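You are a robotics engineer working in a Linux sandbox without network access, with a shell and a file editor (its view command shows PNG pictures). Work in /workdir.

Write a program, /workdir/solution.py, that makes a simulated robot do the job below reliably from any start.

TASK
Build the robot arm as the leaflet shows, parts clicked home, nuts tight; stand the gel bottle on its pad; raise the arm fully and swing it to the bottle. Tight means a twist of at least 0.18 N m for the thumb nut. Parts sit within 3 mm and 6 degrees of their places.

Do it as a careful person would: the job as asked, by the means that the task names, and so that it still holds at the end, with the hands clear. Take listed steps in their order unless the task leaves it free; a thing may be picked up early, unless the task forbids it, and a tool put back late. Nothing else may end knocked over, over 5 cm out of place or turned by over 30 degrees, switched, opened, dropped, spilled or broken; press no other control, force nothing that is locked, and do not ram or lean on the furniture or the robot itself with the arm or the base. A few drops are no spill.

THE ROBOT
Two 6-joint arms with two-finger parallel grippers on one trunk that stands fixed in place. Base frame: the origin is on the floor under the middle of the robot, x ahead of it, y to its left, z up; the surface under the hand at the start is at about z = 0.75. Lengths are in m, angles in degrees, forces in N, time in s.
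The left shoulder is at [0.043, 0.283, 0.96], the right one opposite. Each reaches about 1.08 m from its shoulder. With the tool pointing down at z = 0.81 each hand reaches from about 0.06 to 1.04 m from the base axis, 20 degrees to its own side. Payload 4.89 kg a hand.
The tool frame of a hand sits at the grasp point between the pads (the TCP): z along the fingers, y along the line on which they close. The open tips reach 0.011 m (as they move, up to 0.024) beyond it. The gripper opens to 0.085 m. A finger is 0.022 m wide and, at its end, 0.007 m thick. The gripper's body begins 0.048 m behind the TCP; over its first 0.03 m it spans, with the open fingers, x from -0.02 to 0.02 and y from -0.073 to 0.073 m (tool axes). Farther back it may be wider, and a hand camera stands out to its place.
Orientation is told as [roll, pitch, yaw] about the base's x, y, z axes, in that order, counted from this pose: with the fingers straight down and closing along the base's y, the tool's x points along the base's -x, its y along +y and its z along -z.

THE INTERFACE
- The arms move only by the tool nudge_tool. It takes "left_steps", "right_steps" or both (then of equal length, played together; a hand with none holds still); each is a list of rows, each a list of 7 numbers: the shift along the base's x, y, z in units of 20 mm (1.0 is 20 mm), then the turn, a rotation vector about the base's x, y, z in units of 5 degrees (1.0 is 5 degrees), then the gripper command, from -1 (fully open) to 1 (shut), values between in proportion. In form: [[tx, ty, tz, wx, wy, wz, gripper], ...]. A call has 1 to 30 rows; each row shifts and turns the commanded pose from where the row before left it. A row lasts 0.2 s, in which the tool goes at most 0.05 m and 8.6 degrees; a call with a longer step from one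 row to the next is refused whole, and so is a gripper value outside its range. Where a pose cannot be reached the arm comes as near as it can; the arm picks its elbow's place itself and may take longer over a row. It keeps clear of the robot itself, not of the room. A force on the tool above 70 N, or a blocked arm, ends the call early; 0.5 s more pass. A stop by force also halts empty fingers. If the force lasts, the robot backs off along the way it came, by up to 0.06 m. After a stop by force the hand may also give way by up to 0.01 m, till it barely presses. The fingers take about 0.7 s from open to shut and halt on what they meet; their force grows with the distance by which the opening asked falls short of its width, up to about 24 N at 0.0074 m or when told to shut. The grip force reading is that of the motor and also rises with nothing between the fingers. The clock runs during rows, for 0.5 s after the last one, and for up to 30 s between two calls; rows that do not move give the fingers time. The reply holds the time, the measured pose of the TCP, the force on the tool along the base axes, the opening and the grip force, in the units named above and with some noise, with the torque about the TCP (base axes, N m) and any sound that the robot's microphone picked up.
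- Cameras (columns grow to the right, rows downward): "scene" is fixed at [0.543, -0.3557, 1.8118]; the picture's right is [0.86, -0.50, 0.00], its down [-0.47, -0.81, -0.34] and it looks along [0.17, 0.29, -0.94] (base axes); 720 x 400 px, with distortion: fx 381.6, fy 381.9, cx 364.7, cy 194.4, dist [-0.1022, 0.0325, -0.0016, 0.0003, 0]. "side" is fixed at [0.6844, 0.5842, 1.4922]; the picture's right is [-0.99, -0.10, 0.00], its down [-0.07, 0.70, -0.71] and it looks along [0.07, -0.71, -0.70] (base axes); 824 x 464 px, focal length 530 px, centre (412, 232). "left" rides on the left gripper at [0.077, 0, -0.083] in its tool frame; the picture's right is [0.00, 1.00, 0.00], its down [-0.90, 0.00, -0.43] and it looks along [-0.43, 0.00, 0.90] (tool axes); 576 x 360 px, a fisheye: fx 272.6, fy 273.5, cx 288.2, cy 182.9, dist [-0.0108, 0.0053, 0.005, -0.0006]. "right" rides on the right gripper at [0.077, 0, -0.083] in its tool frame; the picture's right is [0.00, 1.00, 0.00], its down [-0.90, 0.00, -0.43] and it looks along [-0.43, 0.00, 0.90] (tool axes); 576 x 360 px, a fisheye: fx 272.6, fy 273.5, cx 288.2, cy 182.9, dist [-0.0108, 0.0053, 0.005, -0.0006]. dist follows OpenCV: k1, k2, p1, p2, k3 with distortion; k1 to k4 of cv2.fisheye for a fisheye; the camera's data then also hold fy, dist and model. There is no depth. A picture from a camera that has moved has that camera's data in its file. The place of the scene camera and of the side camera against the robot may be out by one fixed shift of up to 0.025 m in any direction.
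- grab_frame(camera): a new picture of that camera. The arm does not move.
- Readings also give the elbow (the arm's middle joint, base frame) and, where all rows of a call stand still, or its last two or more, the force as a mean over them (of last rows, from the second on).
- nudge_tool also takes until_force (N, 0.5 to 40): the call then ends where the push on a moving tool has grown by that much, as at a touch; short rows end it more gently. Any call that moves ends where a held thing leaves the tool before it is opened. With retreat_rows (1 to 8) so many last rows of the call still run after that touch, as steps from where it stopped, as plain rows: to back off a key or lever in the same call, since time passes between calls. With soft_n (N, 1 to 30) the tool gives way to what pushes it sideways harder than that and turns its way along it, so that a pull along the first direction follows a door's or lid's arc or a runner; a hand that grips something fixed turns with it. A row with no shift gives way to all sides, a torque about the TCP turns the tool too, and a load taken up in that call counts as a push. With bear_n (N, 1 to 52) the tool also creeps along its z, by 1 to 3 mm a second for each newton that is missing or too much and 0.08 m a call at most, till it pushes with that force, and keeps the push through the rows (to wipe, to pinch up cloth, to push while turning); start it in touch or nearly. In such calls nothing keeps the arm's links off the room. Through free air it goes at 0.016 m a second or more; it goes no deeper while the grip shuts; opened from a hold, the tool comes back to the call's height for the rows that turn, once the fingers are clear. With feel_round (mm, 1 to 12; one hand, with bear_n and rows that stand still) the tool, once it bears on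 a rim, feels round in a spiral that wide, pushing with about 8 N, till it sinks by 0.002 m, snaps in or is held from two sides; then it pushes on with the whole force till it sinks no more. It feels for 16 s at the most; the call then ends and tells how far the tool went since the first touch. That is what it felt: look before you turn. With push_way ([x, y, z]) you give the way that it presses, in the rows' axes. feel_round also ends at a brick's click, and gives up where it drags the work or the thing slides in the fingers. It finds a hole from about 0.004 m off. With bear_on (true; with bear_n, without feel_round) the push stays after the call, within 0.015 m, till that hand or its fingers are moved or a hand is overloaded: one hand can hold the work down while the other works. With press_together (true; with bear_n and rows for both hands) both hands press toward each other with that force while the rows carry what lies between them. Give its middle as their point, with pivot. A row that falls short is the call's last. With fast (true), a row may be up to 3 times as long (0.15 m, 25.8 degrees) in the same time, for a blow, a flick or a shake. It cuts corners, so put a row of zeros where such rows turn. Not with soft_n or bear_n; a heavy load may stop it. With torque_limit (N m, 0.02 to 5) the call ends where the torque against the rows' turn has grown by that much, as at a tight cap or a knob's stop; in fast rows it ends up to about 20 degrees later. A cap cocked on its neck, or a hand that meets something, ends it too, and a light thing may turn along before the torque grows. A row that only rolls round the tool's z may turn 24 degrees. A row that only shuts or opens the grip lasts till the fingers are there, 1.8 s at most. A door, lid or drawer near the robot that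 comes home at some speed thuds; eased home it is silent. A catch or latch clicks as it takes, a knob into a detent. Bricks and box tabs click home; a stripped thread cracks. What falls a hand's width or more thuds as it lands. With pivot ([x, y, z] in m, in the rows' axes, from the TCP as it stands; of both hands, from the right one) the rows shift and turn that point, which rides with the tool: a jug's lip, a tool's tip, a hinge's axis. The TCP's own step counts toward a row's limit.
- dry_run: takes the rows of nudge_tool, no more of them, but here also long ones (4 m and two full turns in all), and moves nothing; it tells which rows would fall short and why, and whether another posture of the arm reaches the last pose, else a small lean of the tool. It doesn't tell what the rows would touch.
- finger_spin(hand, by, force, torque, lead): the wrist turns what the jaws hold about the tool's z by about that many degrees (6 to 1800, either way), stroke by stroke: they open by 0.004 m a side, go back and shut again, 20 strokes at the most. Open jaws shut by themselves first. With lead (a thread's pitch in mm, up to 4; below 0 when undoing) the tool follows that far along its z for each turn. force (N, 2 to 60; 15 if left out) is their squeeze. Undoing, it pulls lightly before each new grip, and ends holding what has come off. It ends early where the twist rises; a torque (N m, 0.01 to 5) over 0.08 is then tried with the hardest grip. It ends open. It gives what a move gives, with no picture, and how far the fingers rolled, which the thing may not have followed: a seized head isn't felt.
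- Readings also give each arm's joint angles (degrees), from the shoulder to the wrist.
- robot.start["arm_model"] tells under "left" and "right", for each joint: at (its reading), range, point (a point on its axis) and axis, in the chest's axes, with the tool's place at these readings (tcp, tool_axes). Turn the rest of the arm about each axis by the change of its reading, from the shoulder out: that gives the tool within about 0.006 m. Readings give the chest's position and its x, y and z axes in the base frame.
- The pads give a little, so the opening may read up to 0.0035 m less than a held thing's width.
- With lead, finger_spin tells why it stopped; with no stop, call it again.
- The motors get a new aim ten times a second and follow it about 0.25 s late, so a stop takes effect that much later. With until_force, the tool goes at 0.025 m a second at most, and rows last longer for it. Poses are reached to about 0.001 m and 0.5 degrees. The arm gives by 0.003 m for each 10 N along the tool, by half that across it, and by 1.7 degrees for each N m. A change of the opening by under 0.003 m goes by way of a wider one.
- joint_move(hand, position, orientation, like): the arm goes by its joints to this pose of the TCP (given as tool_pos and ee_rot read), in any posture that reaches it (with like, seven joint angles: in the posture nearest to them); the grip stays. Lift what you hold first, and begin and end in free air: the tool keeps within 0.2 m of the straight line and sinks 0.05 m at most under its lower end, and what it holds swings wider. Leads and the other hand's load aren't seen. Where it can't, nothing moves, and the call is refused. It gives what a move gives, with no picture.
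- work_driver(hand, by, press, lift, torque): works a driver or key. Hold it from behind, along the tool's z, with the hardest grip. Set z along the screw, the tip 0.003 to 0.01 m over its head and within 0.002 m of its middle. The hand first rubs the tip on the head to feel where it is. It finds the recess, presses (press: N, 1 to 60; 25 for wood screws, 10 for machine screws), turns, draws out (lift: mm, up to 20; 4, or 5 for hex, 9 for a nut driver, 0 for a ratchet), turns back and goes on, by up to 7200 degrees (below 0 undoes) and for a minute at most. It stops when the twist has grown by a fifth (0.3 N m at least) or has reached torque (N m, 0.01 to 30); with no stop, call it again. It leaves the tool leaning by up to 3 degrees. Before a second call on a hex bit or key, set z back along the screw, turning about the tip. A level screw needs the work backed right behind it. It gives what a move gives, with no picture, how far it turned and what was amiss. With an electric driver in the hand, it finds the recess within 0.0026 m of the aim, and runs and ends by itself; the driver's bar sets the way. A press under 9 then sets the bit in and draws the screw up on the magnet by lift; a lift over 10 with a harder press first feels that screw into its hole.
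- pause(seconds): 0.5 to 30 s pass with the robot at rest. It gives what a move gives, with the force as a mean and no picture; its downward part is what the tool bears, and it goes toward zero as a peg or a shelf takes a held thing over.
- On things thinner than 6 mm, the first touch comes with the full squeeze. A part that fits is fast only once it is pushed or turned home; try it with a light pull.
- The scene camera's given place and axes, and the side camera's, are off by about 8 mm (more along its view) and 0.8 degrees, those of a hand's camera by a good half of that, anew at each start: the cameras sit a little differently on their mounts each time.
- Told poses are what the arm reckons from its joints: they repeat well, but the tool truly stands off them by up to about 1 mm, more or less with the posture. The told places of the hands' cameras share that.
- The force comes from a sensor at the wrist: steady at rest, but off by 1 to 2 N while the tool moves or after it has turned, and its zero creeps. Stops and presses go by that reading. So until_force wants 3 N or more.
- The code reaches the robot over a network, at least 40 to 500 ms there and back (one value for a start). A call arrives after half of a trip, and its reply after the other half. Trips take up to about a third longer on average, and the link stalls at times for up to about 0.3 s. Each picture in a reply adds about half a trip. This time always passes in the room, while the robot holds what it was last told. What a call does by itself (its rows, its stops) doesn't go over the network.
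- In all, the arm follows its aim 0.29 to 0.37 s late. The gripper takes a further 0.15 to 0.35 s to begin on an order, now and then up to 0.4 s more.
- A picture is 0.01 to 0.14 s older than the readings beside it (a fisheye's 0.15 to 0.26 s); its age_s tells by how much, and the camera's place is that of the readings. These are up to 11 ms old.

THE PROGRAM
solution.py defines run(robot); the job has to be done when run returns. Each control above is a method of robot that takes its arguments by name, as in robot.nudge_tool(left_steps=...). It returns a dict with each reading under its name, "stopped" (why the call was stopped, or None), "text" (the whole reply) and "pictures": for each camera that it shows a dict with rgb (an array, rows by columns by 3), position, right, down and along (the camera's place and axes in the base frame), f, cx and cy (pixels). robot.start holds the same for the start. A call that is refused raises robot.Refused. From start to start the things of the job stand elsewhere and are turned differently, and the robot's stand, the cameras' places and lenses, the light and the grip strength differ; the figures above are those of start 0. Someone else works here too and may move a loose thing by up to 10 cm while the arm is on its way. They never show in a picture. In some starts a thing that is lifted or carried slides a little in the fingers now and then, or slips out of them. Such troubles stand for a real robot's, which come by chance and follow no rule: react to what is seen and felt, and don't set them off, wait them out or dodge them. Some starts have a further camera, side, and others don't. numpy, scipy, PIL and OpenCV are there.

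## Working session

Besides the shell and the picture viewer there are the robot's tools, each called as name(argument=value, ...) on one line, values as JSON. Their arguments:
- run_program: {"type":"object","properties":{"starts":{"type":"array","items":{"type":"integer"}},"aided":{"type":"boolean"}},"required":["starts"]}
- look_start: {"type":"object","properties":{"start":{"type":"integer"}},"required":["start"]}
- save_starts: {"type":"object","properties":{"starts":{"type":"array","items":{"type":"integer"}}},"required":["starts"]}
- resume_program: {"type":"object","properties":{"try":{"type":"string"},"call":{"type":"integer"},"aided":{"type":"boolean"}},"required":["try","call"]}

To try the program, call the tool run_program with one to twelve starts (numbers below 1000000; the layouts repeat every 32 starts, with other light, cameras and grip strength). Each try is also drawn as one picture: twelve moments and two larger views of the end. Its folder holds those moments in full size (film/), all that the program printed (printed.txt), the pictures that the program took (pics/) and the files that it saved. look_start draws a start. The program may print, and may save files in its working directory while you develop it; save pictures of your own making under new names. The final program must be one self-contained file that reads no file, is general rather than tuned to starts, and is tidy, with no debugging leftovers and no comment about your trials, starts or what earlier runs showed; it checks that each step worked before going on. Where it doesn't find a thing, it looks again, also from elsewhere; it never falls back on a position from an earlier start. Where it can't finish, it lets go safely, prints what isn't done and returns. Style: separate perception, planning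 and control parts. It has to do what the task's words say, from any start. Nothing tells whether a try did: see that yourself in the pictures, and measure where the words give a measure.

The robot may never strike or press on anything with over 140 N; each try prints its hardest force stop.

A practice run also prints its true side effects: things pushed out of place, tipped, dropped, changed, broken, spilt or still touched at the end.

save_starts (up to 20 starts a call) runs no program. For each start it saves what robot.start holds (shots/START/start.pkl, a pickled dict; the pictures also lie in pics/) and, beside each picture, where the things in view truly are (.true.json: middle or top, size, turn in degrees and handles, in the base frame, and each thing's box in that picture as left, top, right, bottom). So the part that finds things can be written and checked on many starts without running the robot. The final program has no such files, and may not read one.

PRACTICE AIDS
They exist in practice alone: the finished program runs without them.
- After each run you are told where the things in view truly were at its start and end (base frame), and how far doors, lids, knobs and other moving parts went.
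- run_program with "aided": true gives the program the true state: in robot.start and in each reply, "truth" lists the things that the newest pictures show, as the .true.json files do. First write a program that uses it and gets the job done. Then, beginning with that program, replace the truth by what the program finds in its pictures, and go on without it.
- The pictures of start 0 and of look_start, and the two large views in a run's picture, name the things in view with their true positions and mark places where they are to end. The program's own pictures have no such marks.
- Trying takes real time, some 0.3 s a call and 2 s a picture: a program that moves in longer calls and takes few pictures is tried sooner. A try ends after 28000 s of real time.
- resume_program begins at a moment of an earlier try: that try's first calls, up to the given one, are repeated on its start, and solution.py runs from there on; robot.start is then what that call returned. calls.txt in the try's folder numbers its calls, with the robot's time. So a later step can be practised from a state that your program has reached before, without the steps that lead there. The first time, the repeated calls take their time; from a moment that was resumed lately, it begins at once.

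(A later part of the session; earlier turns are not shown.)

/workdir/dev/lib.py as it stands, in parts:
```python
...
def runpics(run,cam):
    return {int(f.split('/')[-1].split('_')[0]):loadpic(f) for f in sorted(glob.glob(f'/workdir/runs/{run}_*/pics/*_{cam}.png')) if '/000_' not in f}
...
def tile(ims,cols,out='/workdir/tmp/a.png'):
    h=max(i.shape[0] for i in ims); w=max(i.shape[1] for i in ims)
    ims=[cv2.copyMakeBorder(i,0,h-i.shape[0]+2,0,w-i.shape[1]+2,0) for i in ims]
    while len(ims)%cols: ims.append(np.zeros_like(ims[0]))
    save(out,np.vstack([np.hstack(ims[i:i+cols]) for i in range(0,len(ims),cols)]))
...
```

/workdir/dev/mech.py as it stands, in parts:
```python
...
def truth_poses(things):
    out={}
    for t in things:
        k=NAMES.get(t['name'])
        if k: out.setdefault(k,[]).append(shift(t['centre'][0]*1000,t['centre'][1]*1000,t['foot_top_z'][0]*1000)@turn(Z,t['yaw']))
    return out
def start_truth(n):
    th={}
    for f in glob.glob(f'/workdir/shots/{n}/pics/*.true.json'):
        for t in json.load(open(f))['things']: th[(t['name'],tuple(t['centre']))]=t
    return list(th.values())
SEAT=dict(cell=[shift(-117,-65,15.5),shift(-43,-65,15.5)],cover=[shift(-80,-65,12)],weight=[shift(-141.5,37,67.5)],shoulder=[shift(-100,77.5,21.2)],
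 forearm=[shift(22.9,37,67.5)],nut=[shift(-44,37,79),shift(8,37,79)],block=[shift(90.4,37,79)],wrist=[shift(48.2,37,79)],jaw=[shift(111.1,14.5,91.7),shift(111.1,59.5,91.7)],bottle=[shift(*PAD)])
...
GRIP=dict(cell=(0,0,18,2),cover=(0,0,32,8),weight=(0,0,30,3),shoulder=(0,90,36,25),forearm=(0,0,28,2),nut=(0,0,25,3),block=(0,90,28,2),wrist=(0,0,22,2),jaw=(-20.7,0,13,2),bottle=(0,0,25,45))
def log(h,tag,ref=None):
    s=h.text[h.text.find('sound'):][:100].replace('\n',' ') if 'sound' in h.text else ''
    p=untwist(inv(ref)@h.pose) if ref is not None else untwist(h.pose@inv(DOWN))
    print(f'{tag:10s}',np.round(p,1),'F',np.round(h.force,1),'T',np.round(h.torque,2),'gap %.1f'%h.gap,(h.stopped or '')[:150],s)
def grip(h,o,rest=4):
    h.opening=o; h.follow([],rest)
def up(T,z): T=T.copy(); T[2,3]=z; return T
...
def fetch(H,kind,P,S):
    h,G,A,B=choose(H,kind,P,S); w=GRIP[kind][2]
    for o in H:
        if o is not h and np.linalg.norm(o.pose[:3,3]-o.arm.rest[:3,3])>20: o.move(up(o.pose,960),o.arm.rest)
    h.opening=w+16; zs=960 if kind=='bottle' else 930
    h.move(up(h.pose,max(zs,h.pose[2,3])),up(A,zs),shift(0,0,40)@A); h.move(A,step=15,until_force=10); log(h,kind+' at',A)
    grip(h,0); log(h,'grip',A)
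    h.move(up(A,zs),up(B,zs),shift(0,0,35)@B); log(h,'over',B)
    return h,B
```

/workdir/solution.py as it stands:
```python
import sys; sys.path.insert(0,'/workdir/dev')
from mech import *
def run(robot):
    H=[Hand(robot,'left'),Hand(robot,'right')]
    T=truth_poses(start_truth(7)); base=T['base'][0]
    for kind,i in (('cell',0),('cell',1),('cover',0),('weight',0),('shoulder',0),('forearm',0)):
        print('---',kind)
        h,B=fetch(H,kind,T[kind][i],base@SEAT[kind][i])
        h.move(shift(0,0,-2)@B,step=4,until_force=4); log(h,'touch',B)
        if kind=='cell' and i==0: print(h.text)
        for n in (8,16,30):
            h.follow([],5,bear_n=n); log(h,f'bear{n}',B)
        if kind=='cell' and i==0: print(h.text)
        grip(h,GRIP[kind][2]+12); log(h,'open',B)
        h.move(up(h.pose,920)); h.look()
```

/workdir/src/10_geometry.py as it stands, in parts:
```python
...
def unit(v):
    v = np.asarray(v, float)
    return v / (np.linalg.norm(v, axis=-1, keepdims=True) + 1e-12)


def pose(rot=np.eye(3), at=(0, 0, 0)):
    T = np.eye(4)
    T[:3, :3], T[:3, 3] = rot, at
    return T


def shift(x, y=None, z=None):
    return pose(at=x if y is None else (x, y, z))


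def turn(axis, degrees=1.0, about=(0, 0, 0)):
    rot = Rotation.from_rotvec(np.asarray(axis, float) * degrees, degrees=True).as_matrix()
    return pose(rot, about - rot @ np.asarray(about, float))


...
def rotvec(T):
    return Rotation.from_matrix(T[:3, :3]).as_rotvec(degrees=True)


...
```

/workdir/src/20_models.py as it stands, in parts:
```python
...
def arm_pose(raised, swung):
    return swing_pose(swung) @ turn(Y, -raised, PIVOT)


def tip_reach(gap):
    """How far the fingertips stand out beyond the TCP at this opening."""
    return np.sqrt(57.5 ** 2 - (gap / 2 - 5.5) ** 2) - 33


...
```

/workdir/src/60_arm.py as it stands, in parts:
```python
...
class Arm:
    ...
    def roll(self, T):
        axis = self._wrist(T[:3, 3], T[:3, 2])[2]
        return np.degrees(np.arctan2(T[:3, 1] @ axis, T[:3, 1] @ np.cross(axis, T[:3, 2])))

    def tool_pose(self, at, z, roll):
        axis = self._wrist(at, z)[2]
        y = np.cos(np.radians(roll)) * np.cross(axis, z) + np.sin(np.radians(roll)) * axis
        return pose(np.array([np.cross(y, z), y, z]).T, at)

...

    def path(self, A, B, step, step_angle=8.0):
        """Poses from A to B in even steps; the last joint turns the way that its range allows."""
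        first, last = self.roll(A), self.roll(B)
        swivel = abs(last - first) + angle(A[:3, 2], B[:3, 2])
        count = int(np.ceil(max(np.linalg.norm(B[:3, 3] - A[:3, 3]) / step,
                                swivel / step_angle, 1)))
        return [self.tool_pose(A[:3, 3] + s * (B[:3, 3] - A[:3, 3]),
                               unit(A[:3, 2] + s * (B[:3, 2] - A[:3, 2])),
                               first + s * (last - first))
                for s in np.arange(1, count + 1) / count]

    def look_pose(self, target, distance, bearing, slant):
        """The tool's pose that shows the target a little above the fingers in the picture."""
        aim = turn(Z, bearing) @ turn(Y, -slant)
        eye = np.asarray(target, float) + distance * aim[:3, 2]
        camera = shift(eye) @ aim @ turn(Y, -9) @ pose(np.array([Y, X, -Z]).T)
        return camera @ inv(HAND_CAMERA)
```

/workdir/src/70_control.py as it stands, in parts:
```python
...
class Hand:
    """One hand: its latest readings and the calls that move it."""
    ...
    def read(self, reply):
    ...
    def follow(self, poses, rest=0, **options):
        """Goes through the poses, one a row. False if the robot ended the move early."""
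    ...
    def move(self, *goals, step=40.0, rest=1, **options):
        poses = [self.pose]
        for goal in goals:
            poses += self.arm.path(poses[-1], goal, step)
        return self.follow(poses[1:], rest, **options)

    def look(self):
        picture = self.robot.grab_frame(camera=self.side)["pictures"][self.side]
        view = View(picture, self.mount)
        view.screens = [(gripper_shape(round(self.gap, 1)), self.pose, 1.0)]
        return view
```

```bash
cd /workdir; cat runs/011_start7/printed.txt | head -50; cat runs/011_start7/calls.txt | tail -8
```

```text
--- cell
cell at    [-0.7  0.7  0.6 -0.2  0.4  0.1] F [-0.1  0.   0.3] T [-0.02 -0.04 -0.01] gap 34.0  
grip       [-0.6  0.6  0.7 -0.2  0.4  0.1] F [-0.1  0.1 -0.1] T [-0.02 -0.01 -0.01] gap 18.1  
over       [  0.9  -0.6 -35.9   0.1  -0.1  -0.1] F [0.4 0.4 1.7] T [-0.07  0.09  0.04] gap 18.1  
touch      [-0.3  0.4 -4.   0.2 -0.2 -0.1] F [ 0.2 -0.4 -4.7] T [-0.02 -0.02  0.01] gap 18.1 stopped in row 10 (left hand): the force on the tool changed by as much as was asked; the commanded pose now lies on the row's line, as far along as t 
clock: 19.0
left_tool_pos: [0.7074, -0.0853, 0.8059]
left_ee_rot: [-0.2, -0.2, -89.9]
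left_ft_force: [0.2, -0.4, -4.7]
left_wrist_torque: [-0.02, -0.02, 0.01]
left_finger_gap: 0.0181
left_finger_force: 42.1
left_joint angles: [28.5, 55.4, 0.0, 57.7, 112.9, 89.8, -61.3]
left_elbow: [0.364, 0.2471, 1.202]
right_tool_pos: [0.4302, -0.5595, 1.1201]
right_ee_rot: [0.0, 0.1, 0.1]
right_ft_force: [-0.2, 0.2, -0.4]
right_wrist_torque: [-0.03, -0.03, 0.0]
right_finger_gap: 0.0851
right_finger_force: 0.1
right_joint angles: [-40.4, -16.3, 0.0, 107.1, 90.7, 90.0, -40.6]
right_elbow: [-0.0259, -0.3368, 1.368]
left joints allow a turn about the tool's z of: [110.0, -230.0]
chest position: [0.0001, -0.0, 0.9601]
chest axes: [[1.0, 0.0, -0.0001], [0.0, 1.0, 0.0], [0.0001, 0.0, 1.0]]
stopped in row 10 (left hand): the force on the tool changed by as much as was asked; the commanded pose now lies on the row's line, as far along as the tool got
bear8      [-0.3  0.5 -0.1  0.1 -0.1 -0.1] F [-2.7  1.6  6.4] T [ 0.05  0.01 -0.02] gap 18.1  
bear16     [-0.4  0.5  0.2  0.   0.1 -0.1] F [-4.9  3.3 15.6] T [0.17 0.06 0.  ] gap 18.1  
bear30     [-0.7  0.5  3.6 -0.2 -0.3 -0.2] F [-6.8  4.2 26.2] T [-0.02  0.09  0.02] gap 17.7  
clock: 24.3
left_tool_pos: [0.7075, -0.0857, 0.7983]
left_ee_rot: [0.2, -0.3, -89.8]
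left_ft_force: [-6.8, 4.2, 26.2]
left_mean force: [-7.02, 4.42, 24.24]
left_wrist_torque: [-0.02, 0.09, 0.02]
left_finger_gap: 0.0177
left_finger_force: 41.6
left_joint angles: [28.5, 55.8, 0.0, 58.2, 114.3, 89.8, -61.3]
left_elbow: [0.3649, 0.2461, 1.1991]
right_tool_pos: [0.4294, -0.559, 1.1207]
right_ee_rot: [0.0, 0.0, 0.1]
right_ft_force: [-0.2, 0.2, -0.3]
right_mean force: [-0.06, 0.14, -0.32]
right_wrist_torque: [-0.01, -0.02, -0.01]
right_finger_gap: 0.0851
right_finger_force: 0.1
right_joint angles: [-40.4, -16.3, 0.0, 107.1, 90.7, 90.0, -40.6]
right_elbow: [-0.0259, -0.3368, 1.368]
left joints allow a turn about the tool's z of: [110.0, -230.0]
chest position: [-0.0006, 0.0001, 0.9601]
16 40.2 s nudge_tool
17 42.9 s nudge_tool
18 44.6 s nudge_tool
19 46.6 s nudge_tool
20 48.4 s nudge_tool
21 51.2 s nudge_tool
22 53.0 s nudge_tool
23 53.1 s grab_frame
```

```bash
cd /workdir; python3 - <<'E'
import re
s=open('src/60_arm.py').read()
a=s.index("    def path(self"); b=s.index("    def look_pose")
s=s[:a]+'''    def path(self, A, B, step, step_angle=8.0):
        """Poses from A to B in even steps; the last joint turns the way that its range allows."""
        first, last = self.roll(A), self.roll(B)
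        count = int(np.ceil(max(np.linalg.norm(B[:3, 3] - A[:3, 3]) / step, 1)))
        while True:
            poses = [self.tool_pose(A[:3, 3] + s * (B[:3, 3] - A[:3, 3]),
                                    unit(A[:3, 2] + s * (B[:3, 2] - A[:3, 2])),
                                    first + s * (last - first))
                     for s in np.arange(1, count + 1) / count]
            widest = max(np.linalg.norm(rotvec(Q @ inv(P))) for P, Q in zip([A] + poses, poses))
            if widest <= step_angle:
                return poses
            count = int(count * widest / step_angle) + 1

'''+s[b:]
open('src/60_arm.py','w').write(s)
s=open('dev/mech.py').read()
s=s.replace("s=h.text[h.text.find('sound'):][:100].replace('\\n',' ') if 'sound' in h.text else ''","s=' | '.join(l for l in h.text.split('\\n') if not l.startswith(('clock','left_','right_','chest','left joints','right joints','stopped in row','truth')))[:400]")
s=s.replace("(h.stopped or '')[:150]","(h.stopped or '')[:60]")
open('dev/mech.py','w').write(s)
s=open('solution.py').read()
s=s.replace("        if kind=='cell' and i==0: print(h.text)\n","")
open('solution.py','w').write(s)
E
```

```text
(no output)
```

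run_program(starts=[7])

```text
start 7: the program ran to its end; ended at 161 s after 68 calls; force stops 0; side effects: none; picture: runs/012_start7/film.png
truly, at the start (base frame, m): arm base middle [0.772, -0.202, 0.796], turned -90.0 degrees; teal forearm middle [0.618, -0.269, 0.777], turned -90.0 degrees; hand gel bottle middle [0.719, -0.572, 0.794], turned -56.0 degrees; blue cell middle [0.627, -0.105, 0.769], turned -39.0 degrees; blue cell middle [0.756, 0.145, 0.769], turned -61.0 degrees; battery cover middle [0.874, 0.141, 0.773], turned 1.0 degrees; orange shoulder motor middle [0.672, 0.148, 0.797], turned -17.0 degrees; brass counterweight middle [0.665, 0.005, 0.769], turned 56.0 degrees; thumb nut middle [0.612, 0.238, 0.757], turned -153.0 degrees; thumb nut middle [0.695, 0.065, 0.767], turned 176.0 degrees; cream wrist motor middle [0.739, 0.071, 0.779], turned 120.0 degrees; orange gripper block middle [0.773, 0.246, 0.76], turned -114.0 degrees; jaw middle [0.551, -0.121, 0.756], turned -99.0 degrees; jaw middle [0.576, 0.011, 0.766], turned 103.0 degrees; rechargeable battery middle [0.837, 0.229, 0.778], turned 95.0 degrees; rechargeable battery middle [0.837, 0.265, 0.778], turned 58.0 degrees
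truly, at the end (base frame, m): arm base middle [0.772, -0.202, 0.796], turned -90.0 degrees; teal forearm middle [0.648, -0.25, 0.78], turned -65.0 degrees; hand gel bottle middle [0.719, -0.572, 0.794], turned -56.0 degrees; blue cell middle [0.708, -0.085, 0.785], turned -90.0 degrees; blue cell middle [0.707, -0.159, 0.785], turned -90.0 degrees; battery cover middle [0.707, -0.122, 0.786], turned -91.0 degrees; orange shoulder motor middle [0.849, -0.104, 0.82], turned -92.0 degrees; brass counterweight middle [0.811, -0.062, 0.837], turned 88.0 degrees; thumb nut middle [0.612, 0.238, 0.757], turned -153.0 degrees; thumb nut middle [0.695, 0.065, 0.767], turned 176.0 degrees; cream wrist motor middle [0.739, 0.071, 0.779], turned 120.0 degrees; orange gripper block middle [0.773, 0.246, 0.76], turned -114.0 degrees; jaw middle [0.551, -0.121, 0.756], turned -99.0 degrees; jaw middle [0.576, 0.011, 0.766], turned 103.0 degrees; upper arm middle [0.808, -0.136, 0.82], turned to 0.0 degrees (shut 0.0, open 25.0); arm turntable middle [0.809, -0.103, 0.784], turned to 1.8 degrees (shut 0.0, open 24.0)
truly, parts that move: upper arm turns from 0 (shut) to 25 (open) degrees: -0 at the start, -0 to 10.5 on the way, 0 at the end; arm turntable turns from 0 (shut) to 24 (open) degrees: 0 at the start, 0 to 1.8 on the way, 1.8 at the end; blue press top turns from 0 (shut) to 20 (open) degrees: 0 at the start, 0 to 0 on the way, 0 at the end
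     [-0.3 -0.5 -0.9 -0.1  0.1  0.1] F [-0.4  0.1 -0.2] T [ 0.04 -0.01  0.02] gap 30.0  
over       [ -0.3  -0.2 -35.    0.1  -0.1  -0.1] F [-1.2  0.6 -1.4] T [-0.12 -0.16  0.02] gap 30.0  
touch      [ 0.  -0.2 -8.7  0.   0.  -0.1] F [ 0.1 -1.5 -0.9] T [-0.04 -0.02  0.  ] gap 30.0 stopped in row 9 (right hand): the force on the tool changed 
bear8      [ 0.9 -0.1 -1.2  0.   0.2 -0.1] F [-1.7 -4.9  4.4] T [-0.13  0.03  0.  ] gap 30.0  heard: snap
bear16     [ 0.8 -0.2 -1.1 -0.   0.2  0. ] F [-3.5 -5.4 14.5] T [-0.16  0.19 -0.05] gap 30.0  
bear30     [-1.5 -0.2  8.   0.3  0.2 -0. ] F [-1.4  0.6 18.3] T [-0.19  0.08 -0.12] gap 30.0  
open       [-1.5 -0.2  8.3  0.3  0.2  0.1] F [ 0.2 -0.4 -0.2] T [ 0.05  0.03 -0.01] gap 42.4  
--- shoulder
shoulder at [-0.   0.3  0.3  0.   0.1 -0.1] F [ 0.2  0.1 -0.5] T [-0.01  0.04  0.  ] gap 52.4  
grip       [ 0.1  0.2  0.   0.   0.1 -0.2] F [ 0.8  0.  -0.1] T [-0.07  0.07  0.  ] gap 35.9  
over       [ -0.1  -0.  -35.5  -0.1  -0.2  -0.1] F [ 2.3 -0.7 -0.5] T [ 0.16  0.3  -0.02] gap 35.9  
touch      [-0.2 -0.6 -7.4  0.3  0.2  0.3] F [ 0.1 -1.  -0.1] T [-0.01  0.11 -0.01] gap 35.9 stopped in row 10 (right hand): the force on the tool change 
bear8      [ 0.3 -1.2 -1.   0.2  0.3  0.2] F [-6.8 -5.2  6.7] T [0.1  0.16 0.03] gap 35.9  heard: snap
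bear16     [ 0.3 -1.2 -1.   0.2  0.2  0.1] F [-6.1 -4.5 14.8] T [0.01 0.32 0.1 ] gap 35.9  
bear30     [ 0.3 -1.1 -1.   0.2  0.2  0.1] F [-9.6 -5.5 29.3] T [-0.04  0.46  0.11] gap 35.9  
open       [ 0.3 -1.2 -1.   0.1  0.2  0.1] F [ 0.1  0.2 -0.2] T [-0.03  0.02  0.  ] gap 48.1  
--- forearm
forearm at [ 0.1 -0.4 -0.2  0.   0.   0. ] F [ 0.4 -0.2 -0.1] T [0.02 0.08 0.02] gap 44.1  
grip       [ 0.1 -0.4 -0.3  0.   0.   0. ] F [0.  0.1 0.1] T [-0.03  0.05  0.02] gap 27.9  
over       [  1.7   8.9 -74.6  -0.3   0.2   0. ] F [ 0.   0.6 -0.4] T [-0.08  0.05  0.  ] gap 0.0 stopped in row 11 (right hand): the held thing left the tool heard: thud
touch      [  1.1   3.1 -19.   -0.1  -0.2  -0. ] F [-0.3  0.5 -0.1] T [-0.08 -0.04  0.01] gap 0.0 stopped in row 17 (right hand): the force on the tool change 
bear8      [  1.4   2.6 -13.5   0.    0.    0. ] F [-0.4 -2.8  4.9] T [ 0.01 -0.07  0.01] gap 0.0  
bear16     [ 1.3  2.9  0.4  0.  -0.1  0. ] F [ 0.9 -1.8  3.4] T [ 0.03 -0.01  0.02] gap 0.0  
bear30     [ 1.4  2.8  2.8  0.3 -0.3  0. ] F [-5.7 -3.3 28.6] T [0.07 0.05 0.03] gap 0.0  heard: click
open       [ 1.6  2.8  2.6  0.3 -0.3  0. ] F [-0.4  0.1 -0.1] T [-0.02 -0.07  0.02] gap 40.1
```

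```bash
cd /workdir; cat runs/012_start7/printed.txt | head -32 | cut -c1-200; cat runs/012_start7/calls.txt | tail -42 | tr '\n' ';'
```

```text
--- cell
cell at    [0.1 0.3 0.3 0.  0.  0.1] F [ 0.1 -0.1  0.2] T [ 0.    0.   -0.01] gap 34.0  
grip       [ 0.2  0.2  0.3  0.  -0.1  0.1] F [0.  0.1 0.3] T [-0.02  0.   -0.02] gap 18.1  
over       [  0.5  -0.3 -35.9   0.    0.   -0.2] F [0.6 0.7 1.3] T [-0.1   0.13  0.03] gap 18.1  
touch      [ 0.   0.4 -5.2  0.   0.  -0.1] F [ 0.8 -0.2 -2. ] T [-0.04 -0.01  0.  ] gap 18.1 stopped in row 10 (left hand): the force on the tool changed 
bear8      [-0.1  0.1 -1.  -0.1  0.  -0.1] F [-1.4  1.7  5.4] T [-0.01 -0.02  0.  ] gap 18.1  heard: snap
bear16     [-0.3 -0.1 -0.3 -0.3  0.  -0.1] F [-3.   4.9 17.3] T [0.11 0.03 0.  ] gap 18.1  
bear30     [-0.8  0.5  3.6 -0.5 -0.2 -0. ] F [-5.7  4.  26.8] T [ 0.01  0.02 -0.04] gap 17.7  
open       [-1.3  1.   4.3 -0.5 -0.2 -0. ] F [-0.5  0.  -0.3] T [-0.01 -0.08 -0.01] gap 30.4  
--- cell
cell at    [ 0.3 -0.6  0.3  0.1 -0.1  0. ] F [ 0.5 -0.1  0.1] T [0.03 0.06 0.  ] gap 34.4  
grip       [ 0.3 -0.5  0.4  0.2 -0.1  0. ] F [0.1 0.  0.2] T [0.02 0.03 0.01] gap 17.7  
over       [  0.1   0.2 -35.3  -0.3  -0.    0.1] F [0.  0.3 0.6] T [-0.03  0.    0.02] gap 17.7  
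touch      [ 0.3  0.4 -5.2 -0.3 -0.   0.2] F [ 0.   0.3 -2. ] T [ 0.    0.06 -0.01] gap 17.7 stopped in row 10 (left hand): the force on the tool changed 
bear8      [ 0.2  0.1 -1.2 -0.2  0.2 -0.1] F [-2.6  1.8  5.8] T [0.07 0.05 0.01] gap 17.7  heard: snap
bear16     [ 0.1  0.4 -0.2 -0.3 -0.   0. ] F [-4.1  3.7 15.1] T [ 0.    0.17 -0.05] gap 17.7  
bear30     [-0.4  0.3  2.8 -0.4  0.1  0. ] F [-7.1  5.2 26.8] T [ 0.07  0.18 -0.03] gap 17.7  
open       [-0.3  0.2  2.5 -0.4  0.1  0.1] F [ 0.1 -0.2  0.2] T [0.03 0.04 0.  ] gap 30.0  
--- cover
cover at   [-0.2  0.1  0.3 -0.3  0.  -0.1] F [-0.3  0.1  0.2] T [-0.02 -0.03  0.02] gap 48.1  
grip       [-0.2 -0.1  0.  -0.1  0.2 -0.1] F [0.4 0.1 1. ] T [-0.02  0.02  0.01] gap 32.5  
over       [  0.2  -0.2 -34.3   0.2  -0.2  -0.2] F [0.8 1.  3.6] T [-0.21  0.19  0.11] gap 32.5  
touch      [ 0.   0.  -0.2  0.  -0.5  0.4] F [-0.2  0.7 -3. ] T [-0.2   0.   -0.05] gap 32.5 stopped in row 11 (left hand): the force on the tool changed heard: snap
bear8      [-0.1  0.  -0.2  0.  -0.2  0.4] F [-2.6  2.5  8.3] T [ 0.02  0.1  -0.07] gap 32.5  
bear16     [-0.2  0.  -0.2  0.  -0.1  0.4] F [-3.6  5.3 16.2] T [-0.26  0.34 -0.11] gap 32.5  
bear30     [-0.2  0.  -0.1 -0.1 -0.1  0.4] F [-7.2  6.1 28.9] T [ 0.09  0.37 -0.1 ] gap 32.5  
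open       [-0.2  0.  -0.2 -0.1 -0.1  0.4] F [-0.3 -0.3  0. ] T [ 0.05 -0.04 -0.02] gap 44.5  
--- weight
weight at  [-0.4 -0.6 -0.8 -0.   0.1  0.1] F [ 0.2 -0.5 -0.1] T [0.06 0.04 0.01] gap 46.4  
grip       [-0.3 -0.5 -0.9 -0.1  0.1  0.1] F [-0.4  0.1 -0.2] T [ 0.04 -0.01  0.02] gap 30.0  
over       [ -0.3  -0.2 -35.    0.1  -0.1  -0.1] F [-1.2  0.6 -1.4] T [-0.12 -0.16  0.02] gap 30.0  
touch      [ 0.  -0.2 -8.7  0.   0.  -0.1] F [ 0.1 -1.5 -0.9] T [-0.04 -0.02  0.  ] gap 30.0 stopped in row 9 (right hand): the force on the tool changed 
27 66.9 s nudge_tool;28 69.8 s nudge_tool;29 71.6 s nudge_tool;30 73.3 s nudge_tool;31 75.1 s nudge_tool;32 78.1 s nudge_tool;33 79.7 s nudge_tool;34 79.8 s grab_frame;35 85.1 s nudge_tool;36 90.7 s nudge_tool;37 93.2 s nudge_tool;38 95.2 s nudge_tool;39 98.3 s nudge_tool;40 100.8 s nudge_tool;41 102.6 s nudge_tool;42 104.3 s nudge_tool;43 106.1 s nudge_tool;44 108.9 s nudge_tool;45 110.3 s nudge_tool;46 110.4 s grab_frame;47 113.7 s nudge_tool;48 116.3 s nudge_tool;49 118.4 s nudge_tool;50 122.6 s nudge_tool;51 125.3 s nudge_tool;52 127.0 s nudge_tool;53 128.8 s nudge_tool;54 130.6 s nudge_tool;55 133.4 s nudge_tool;56 135.0 s nudge_tool;57 135.1 s grab_frame;58 139.4 s nudge_tool;59 141.9 s nudge_tool;60 143.9 s nudge_tool;61 146.7 s nudge_tool;62 150.6 s nudge_tool;63 152.4 s nudge_tool;64 154.2 s nudge_tool;65 155.9 s nudge_tool;66 158.9 s nudge_tool;67 160.3 s nudge_tool;68 160.4 s grab_frame;
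```

View /workdir/runs/012_start7/film.png

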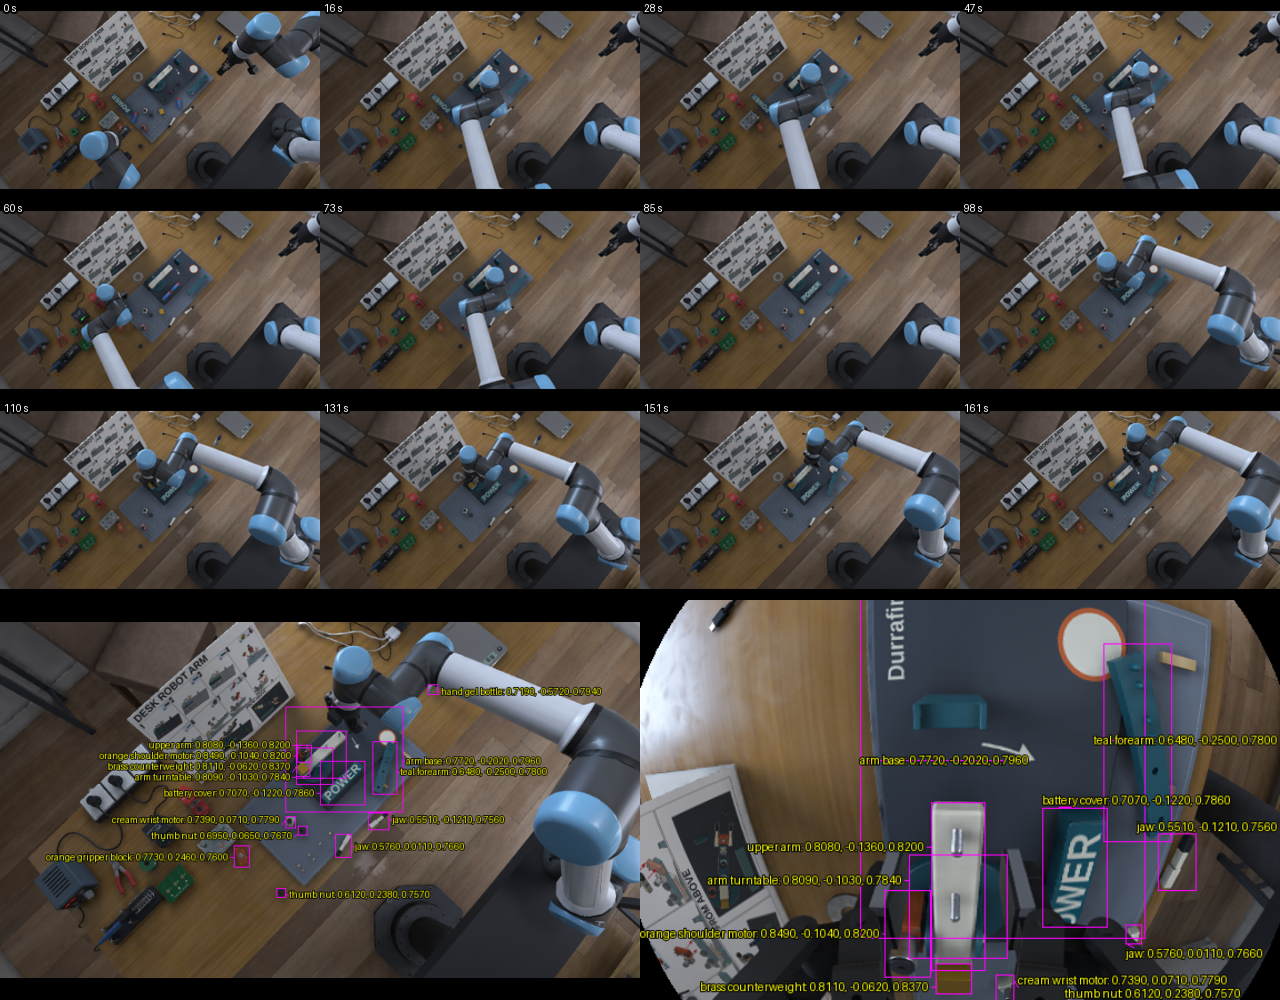

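```bash
cd /workdir
cat > solution.py <<'E'
import sys; sys.path.insert(0,'/workdir/dev')
from mech import *
def run(robot):
    H=[Hand(robot,'left'),Hand(robot,'right')]
    T=truth_poses(start_truth(7)); base=T['base'][0]
    for kind,i in (('cell',0),('cell',1),('cover',0),('weight',0),('shoulder',0),('forearm',0),('nut',0)):
        h,B=fetch(H,kind,T[kind][i],base@SEAT[kind][i])
        if h.stopped: return
        h.move(shift(0,0,-2)@B,step=4,until_force=4); log(h,'touch',B)
        for n in (4,8):
            h.follow([],5,bear_n=n); log(h,f'bear{n}',B)
        if kind=='nut':
            for k in range(4):
                h.read(robot.finger_spin(hand=h.side,by=720,force=15,torque=0.25,lead=1.0)); log(h,'spin',B); print(h.stopped)
        grip(h,GRIP[kind][2]+12)
        h.move(up(h.pose,920)); h.look()
E
sed -i "s/; log(h,kind+' at',A)//; s/grip(h,0); log(h,'grip',A)/grip(h,0)/; s/log(h,'over',B)/log(h,kind,B)/" dev/mech.py
```

```text
(no output)
```

run_program(starts=[7])

```text
start 7: the program ran to its end; ended at 331 s after 76 calls; force stops 0; side effects: none; picture: runs/013_start7/film.png
truly, at the start (base frame, m): arm base middle [0.772, -0.202, 0.796], turned -90.0 degrees; teal forearm middle [0.618, -0.269, 0.777], turned -90.0 degrees; hand gel bottle middle [0.719, -0.572, 0.794], turned -56.0 degrees; blue cell middle [0.627, -0.105, 0.769], turned -39.0 degrees; blue cell middle [0.756, 0.145, 0.769], turned -61.0 degrees; battery cover middle [0.874, 0.141, 0.773], turned 1.0 degrees; orange shoulder motor middle [0.672, 0.148, 0.797], turned -17.0 degrees; brass counterweight middle [0.665, 0.005, 0.769], turned 56.0 degrees; thumb nut middle [0.612, 0.238, 0.757], turned -153.0 degrees; thumb nut middle [0.695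, 0.065, 0.767], turned 176.0 degrees; cream wrist motor middle [0.739, 0.071, 0.779], turned 120.0 degrees; orange gripper block middle [0.773, 0.246, 0.76], turned -114.0 degrees; jaw middle [0.551, -0.121, 0.756], turned -99.0 degrees; jaw middle [0.576, 0.011, 0.766], turned 103.0 degrees; rechargeable battery middle [0.837, 0.229, 0.778], turned 95.0 degrees; rechargeable battery middle [0.837, 0.265, 0.778], turned 58.0 degrees
truly, at the end (base frame, m): arm base middle [0.772, -0.202, 0.796], turned -90.0 degrees; teal forearm middle [0.809, -0.225, 0.838], turned -90.0 degrees; hand gel bottle middle [0.719, -0.572, 0.794], turned -56.0 degrees; blue cell middle [0.707, -0.085, 0.789], turned -90.0 degrees; blue cell middle [0.707, -0.159, 0.786], turned -90.0 degrees; battery cover middle [0.707, -0.122, 0.787], turned -90.0 degrees; orange shoulder motor middle [0.849, -0.102, 0.821], turned -91.0 degrees; brass counterweight middle [0.809, -0.061, 0.837], turned 90.0 degrees; thumb nut middle [0.809, -0.158, 0.847], turned -109.0 degrees; thumb nut middle [0.695, 0.065, 0.767], turned 176.0 degrees; cream wrist motor middle [0.739, 0.071, 0.779], turned 120.0 degrees; orange gripper block middle [0.773, 0.246, 0.76], turned -114.0 degrees; jaw middle [0.551, -0.121, 0.756], turned -99.0 degrees; jaw middle [0.576, 0.011, 0.766], turned 103.0 degrees; upper arm middle [0.809, -0.136, 0.82], turned to -0.0 degrees (shut 0.0, open 25.0); arm turntable middle [0.809, -0.102, 0.784], turned to 0.1 degrees (shut 0.0, open 24.0)
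truly, parts that move: upper arm turns from 0 (shut) to 25 (open) degrees: -0 at the start, -0 to 0.2 on the way, -0 at the end; arm turntable turns from 0 (shut) to 24 (open) degrees: 0 at the start, 0 to 1.2 on the way, 0.1 at the end; blue press top turns from 0 (shut) to 20 (open) degrees: 0 at the start, 0 to 0 on the way, 0 at the end
  0.  -34.7  -0.3   0.2   0.1] F [-0.9  0.4 -1. ] T [-0.07 -0.13  0.02] gap 30.0  
touch      [ 0.8 -0.3 -7.5 -0.   0.1  0.2] F [-0.9 -2.4 -1.4] T [-0.05 -0.06  0.  ] gap 30.0 stopped in row 10 (right hand): the force on the tool change 
bear4      [ 0.7 -0.3 -7.6  0.1  0.   0.2] F [-0.9 -2.2  2. ] T [-0.04 -0.06  0.  ] gap 30.0  
bear8      [ 0.9 -0.1 -1.2 -0.   0.1  0.2] F [-2.4 -4.8  4.1] T [-0.13 -0.06  0.  ] gap 30.0  heard: snap
shoulder   [ -0.2   0.2 -35.   -0.2  -0.1  -0.2] F [ 2.4 -0.7  0.1] T [ 0.14  0.33 -0.01] gap 35.9  
touch      [-0.2 -0.2 -7.5 -0.1  0.  -0.1] F [-1.1 -0.8 -0.7] T [-0.06  0.03 -0.01] gap 35.9 stopped in row 10 (right hand): the force on the tool change 
bear4      [-0.2 -0.2 -7.1  0.2  0.2  0.1] F [-2.6 -1.5  3.2] T [-0.13  0.05 -0.03] gap 35.9  
bear8      [ 0.3 -0.5 -7.   0.3  0.2  0.1] F [-3.4 -2.   7. ] T [-0.17  0.17 -0.03] gap 35.9  
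forearm    [ -0.3   0.  -34.9  -0.1   0.   -0.2] F [ 0.4 -0.5 -0.6] T [0.05 0.07 0.  ] gap 27.9  
touch      [-0.2  0.3 -1.1 -0.1 -0.   0.2] F [-0.6  0.6  0.4] T [-0.07  0.    0.05] gap 27.9 stopped in row 11 (right hand): the force on the tool change 
bear4      [-0.2  0.3 -1.   0.1  0.   0.2] F [-1.7 -0.1  4.4] T [ 0.   -0.09  0.05] gap 27.9  
bear8      [-0.2  0.2 -1.   0.1  0.   0.2] F [-2.2 -0.1  6.1] T [ 0.   -0.09  0.08] gap 27.9  
nut        [  0.1   0.  -35.5   0.1  -0.3   0.3] F [-2.   0.4 -0.4] T [-0.08 -0.27  0.  ] gap 25.3  
touch      [  0.5   0.2 -12.1   0.1  -0.3  -0.2] F [ 0.1 -1.3  1. ] T [ 0.02  0.   -0.01] gap 25.3 stopped in row 8 (right hand): the force on the tool changed 
bear4      [ 0.4  0.1 -9.1 -0.2  0.1 -0.2] F [ 0.5 -0.9  0.2] T [0.04 0.1  0.  ] gap 25.3  
bear8      [ 0.9  0.1 -6.7 -0.2  0.2 -0.1] F [-2.5 -4.4  7.8] T [-0.03  0.    0.02] gap 25.3  
spin       [  0.6   0.6  -5.2   0.2  -0.9 179.5] F [ 5.4 -2.1  0.5] T [ 0.44  0.71 -0.03] gap 38.0  fingers rolled: 720.0 | strokes: 5
None
spin       [  0.3   1.4  -3.7  -0.3   0.3 179.3] F [ 5.4 -1.5  1.1] T [ 0.35  0.71 -0.03] gap 38.0  fingers rolled: 720.0 | strokes: 5
None
spin       [  0.8   1.1  -2.6  -0.6   0.  179.2] F [ 5.8 -2.4  1.3] T [0.48 0.77 0.  ] gap 38.0  fingers rolled: 720.0 | strokes: 5
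None
spin       [   1.     0.6   -2.9    0.7    0.1 -147.9] F [ 6.3 -1.9  0.8] T [ 0.4   0.85 -0.01] gap 37.6 the twist at the wrist rose to the torque asked for fingers rolled: 13.0 | strokes: 2 | stopped: the twist at the wrist rose to the torque asked for
the twist at the wrist rose to the torque asked for
```

```bash
cd /workdir; cat runs/013_start7/printed.txt | head -13 | cut -c1-200; cat runs/013_start7/calls.txt | tail -12 | tr '\n' ';'; cat > tmp/t.py <<'E'
import sys; sys.path.insert(0,'/workdir/dev')
from lib import *
P=sorted({**runpics('013','left'),**runpics('013','right')}.items())
tile([cv2.resize(p['rgb'][100:360,120:460],None,fx=1.3,fy=1.3,interpolation=cv2.INTER_CUBIC) for k,p in P],4)
E
python3 tmp/t.py
```

```text
cell       [  0.2  -0.4 -36.1   0.    0.   -0.4] F [0.6 0.7 1.4] T [-0.12  0.13  0.03] gap 18.1  
touch      [ 0.   0.5 -5.2  0.1 -0.1  0.1] F [ 0.8  0.  -1.8] T [-0.04  0.01  0.  ] gap 18.1 stopped in row 10 (left hand): the force on the tool changed 
bear4      [ 0.   0.5 -5.1  0.  -0.1  0.1] F [-1.4  1.2  3.3] T [-0.04  0.   -0.01] gap 18.1  
bear8      [ 0.   0.5 -5.1  0.  -0.1  0. ] F [-2.2  1.3  7.1] T [0.01 0.01 0.02] gap 18.1  
cell       [  0.1   0.8 -35.4   0.1   0.1   0.2] F [0.3 0.4 0.5] T [-0.07  0.09  0.02] gap 18.1  
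touch      [ 0.4  0.2 -4.5  0.2  0.1  0.2] F [ 0.2  0.  -3.7] T [0.   0.01 0.01] gap 18.1 stopped in row 11 (left hand): the force on the tool changed 
bear4      [ 0.4  0.4 -3.6  0.1  0.1  0.2] F [-2.1  1.9  3.7] T [0.01 0.04 0.01] gap 18.1  
bear8      [ 0.4  0.4 -1.4  0.1  0.1  0.2] F [-2.6  2.2  5.6] T [ 0.07  0.04 -0.01] gap 18.1  
cover      [  0.   -0.1 -35.    0.1  -0.1  -0.3] F [1.  0.9 3.5] T [-0.15  0.22  0.08] gap 32.5  
touch      [-0.2  0.2 -6.6 -0.3  0.1  0.3] F [0.  0.1 0.2] T [-0.07  0.01  0.01] gap 32.5 stopped in row 10 (left hand): the force on the tool changed 
bear4      [ 0.1  0.  -5.9 -0.3  0.2  0.3] F [-0.1  0.6  3.8] T [-0.05  0.09  0.  ] gap 32.5  
bear8      [-0.1  0.4 -5.7 -0.2  0.1  0.4] F [-1.   1.2  7.1] T [-0.07  0.14 -0.1 ] gap 32.5  heard: snap
weight     [ -0.2   0.  -34.7  -0.3   0.2   0.1] F [-0.9  0.4 -1. ] T [-0.07 -0.13  0.02] gap 30.0  
65 155.3 s nudge_tool;66 159.7 s nudge_tool;67 162.0 s nudge_tool;68 163.8 s nudge_tool;69 165.5 s nudge_tool;70 208.8 s finger_spin;71 260.8 s finger_spin;72 313.5 s finger_spin;73 327.9 s finger_spin;74 329.4 s nudge_tool;75 330.8 s nudge_tool;76 330.9 s grab_frame;
```

View /workdir/tmp/a.png

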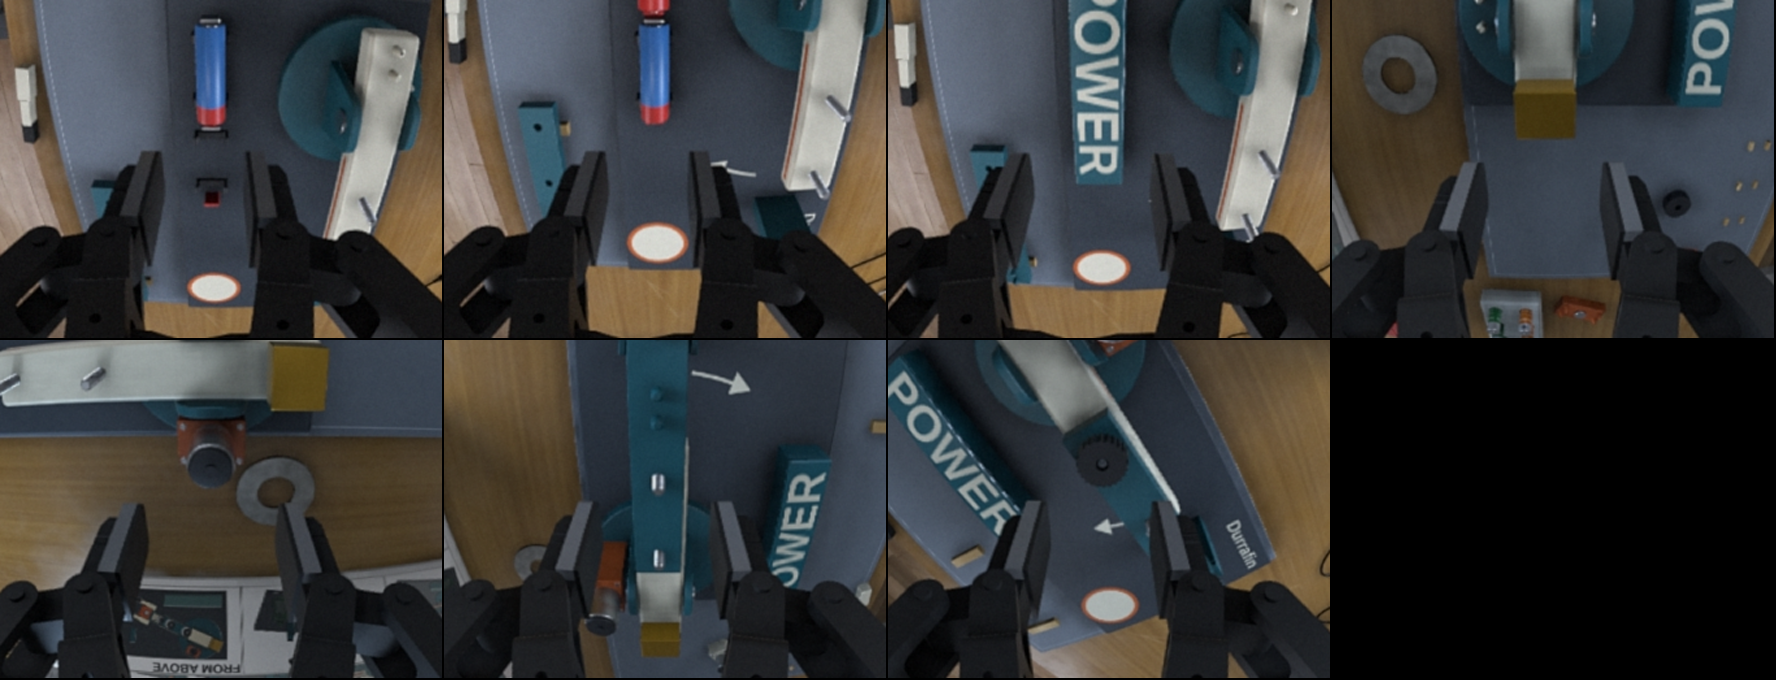

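```bash
cd /workdir; cat >> dev/mech.py <<'E'
def press(h,B,top=28):
    h.move(shift(0,0,-2)@B,step=4,until_force=4); log(h,' touch',B)
    if 'snap' in h.text: return True
    for n in (8,11,14,17,22,28):
        if n>top: break
        h.follow([],4,bear_n=n)
        if 'snap' in h.text: break
    log(h,f' bear{n}',B); return 'snap' in h.text
E
cat > solution.py <<'E'
import sys; sys.path.insert(0,'/workdir/dev')
from mech import *
def run(robot):
    H=[Hand(robot,'left'),Hand(robot,'right')]
    T=truth_poses(start_truth(7)); base=T['base'][0]
    for kind,i in (('cell',0),('cell',1),('cover',0),('weight',0),('shoulder',0),('forearm',0),('nut',0),('nut',1),('block',0),('wrist',0),('jaw',0),('jaw',1),('bottle',0)):
        h,B=fetch(H,kind,T[kind][i],base@SEAT[kind][i])
        if h.stopped: return
        press(h,B,dict(nut=8,forearm=11,bottle=8,weight=17).get(kind,28))
        if kind=='nut':
            for k in range(4):
                h.read(robot.finger_spin(hand=h.side,by=1800,force=15,torque=0.25,lead=(1.0,0.7)[i])); log(h,'spin',B)
                if h.stopped: break
        grip(h,GRIP[kind][2]+12)
        h.move(up(h.pose,960)); h.look()
    h=H[1]
    G=shift(-18,37,55+tip_reach(32))@DOWN
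    G=min((G,G@turn(Z,180)),key=lambda G:abs(h.arm.roll(base@G)))
    h.opening=50; h.move(up(base@G,960),base@G,step=20); grip(h,0); log(h,'arm',base@G)
    for a in (5,10,15,20,24,25,26,27):
        W=base@arm_pose(a,0)@G; h.move(W,step=3,until_force=25); log(h,f'raise{a}',W)
    for a in (5,10,15,20,23,24,25,26):
        W=base@arm_pose(25,a)@G; h.move(W,step=3,until_force=25); log(h,f'swing{a}',W)
    h.move(base@arm_pose(25,24)@G); grip(h,50); h.move(h.pose@shift(0,0,-100)); h.look()
E
```

```text
(no output)
```

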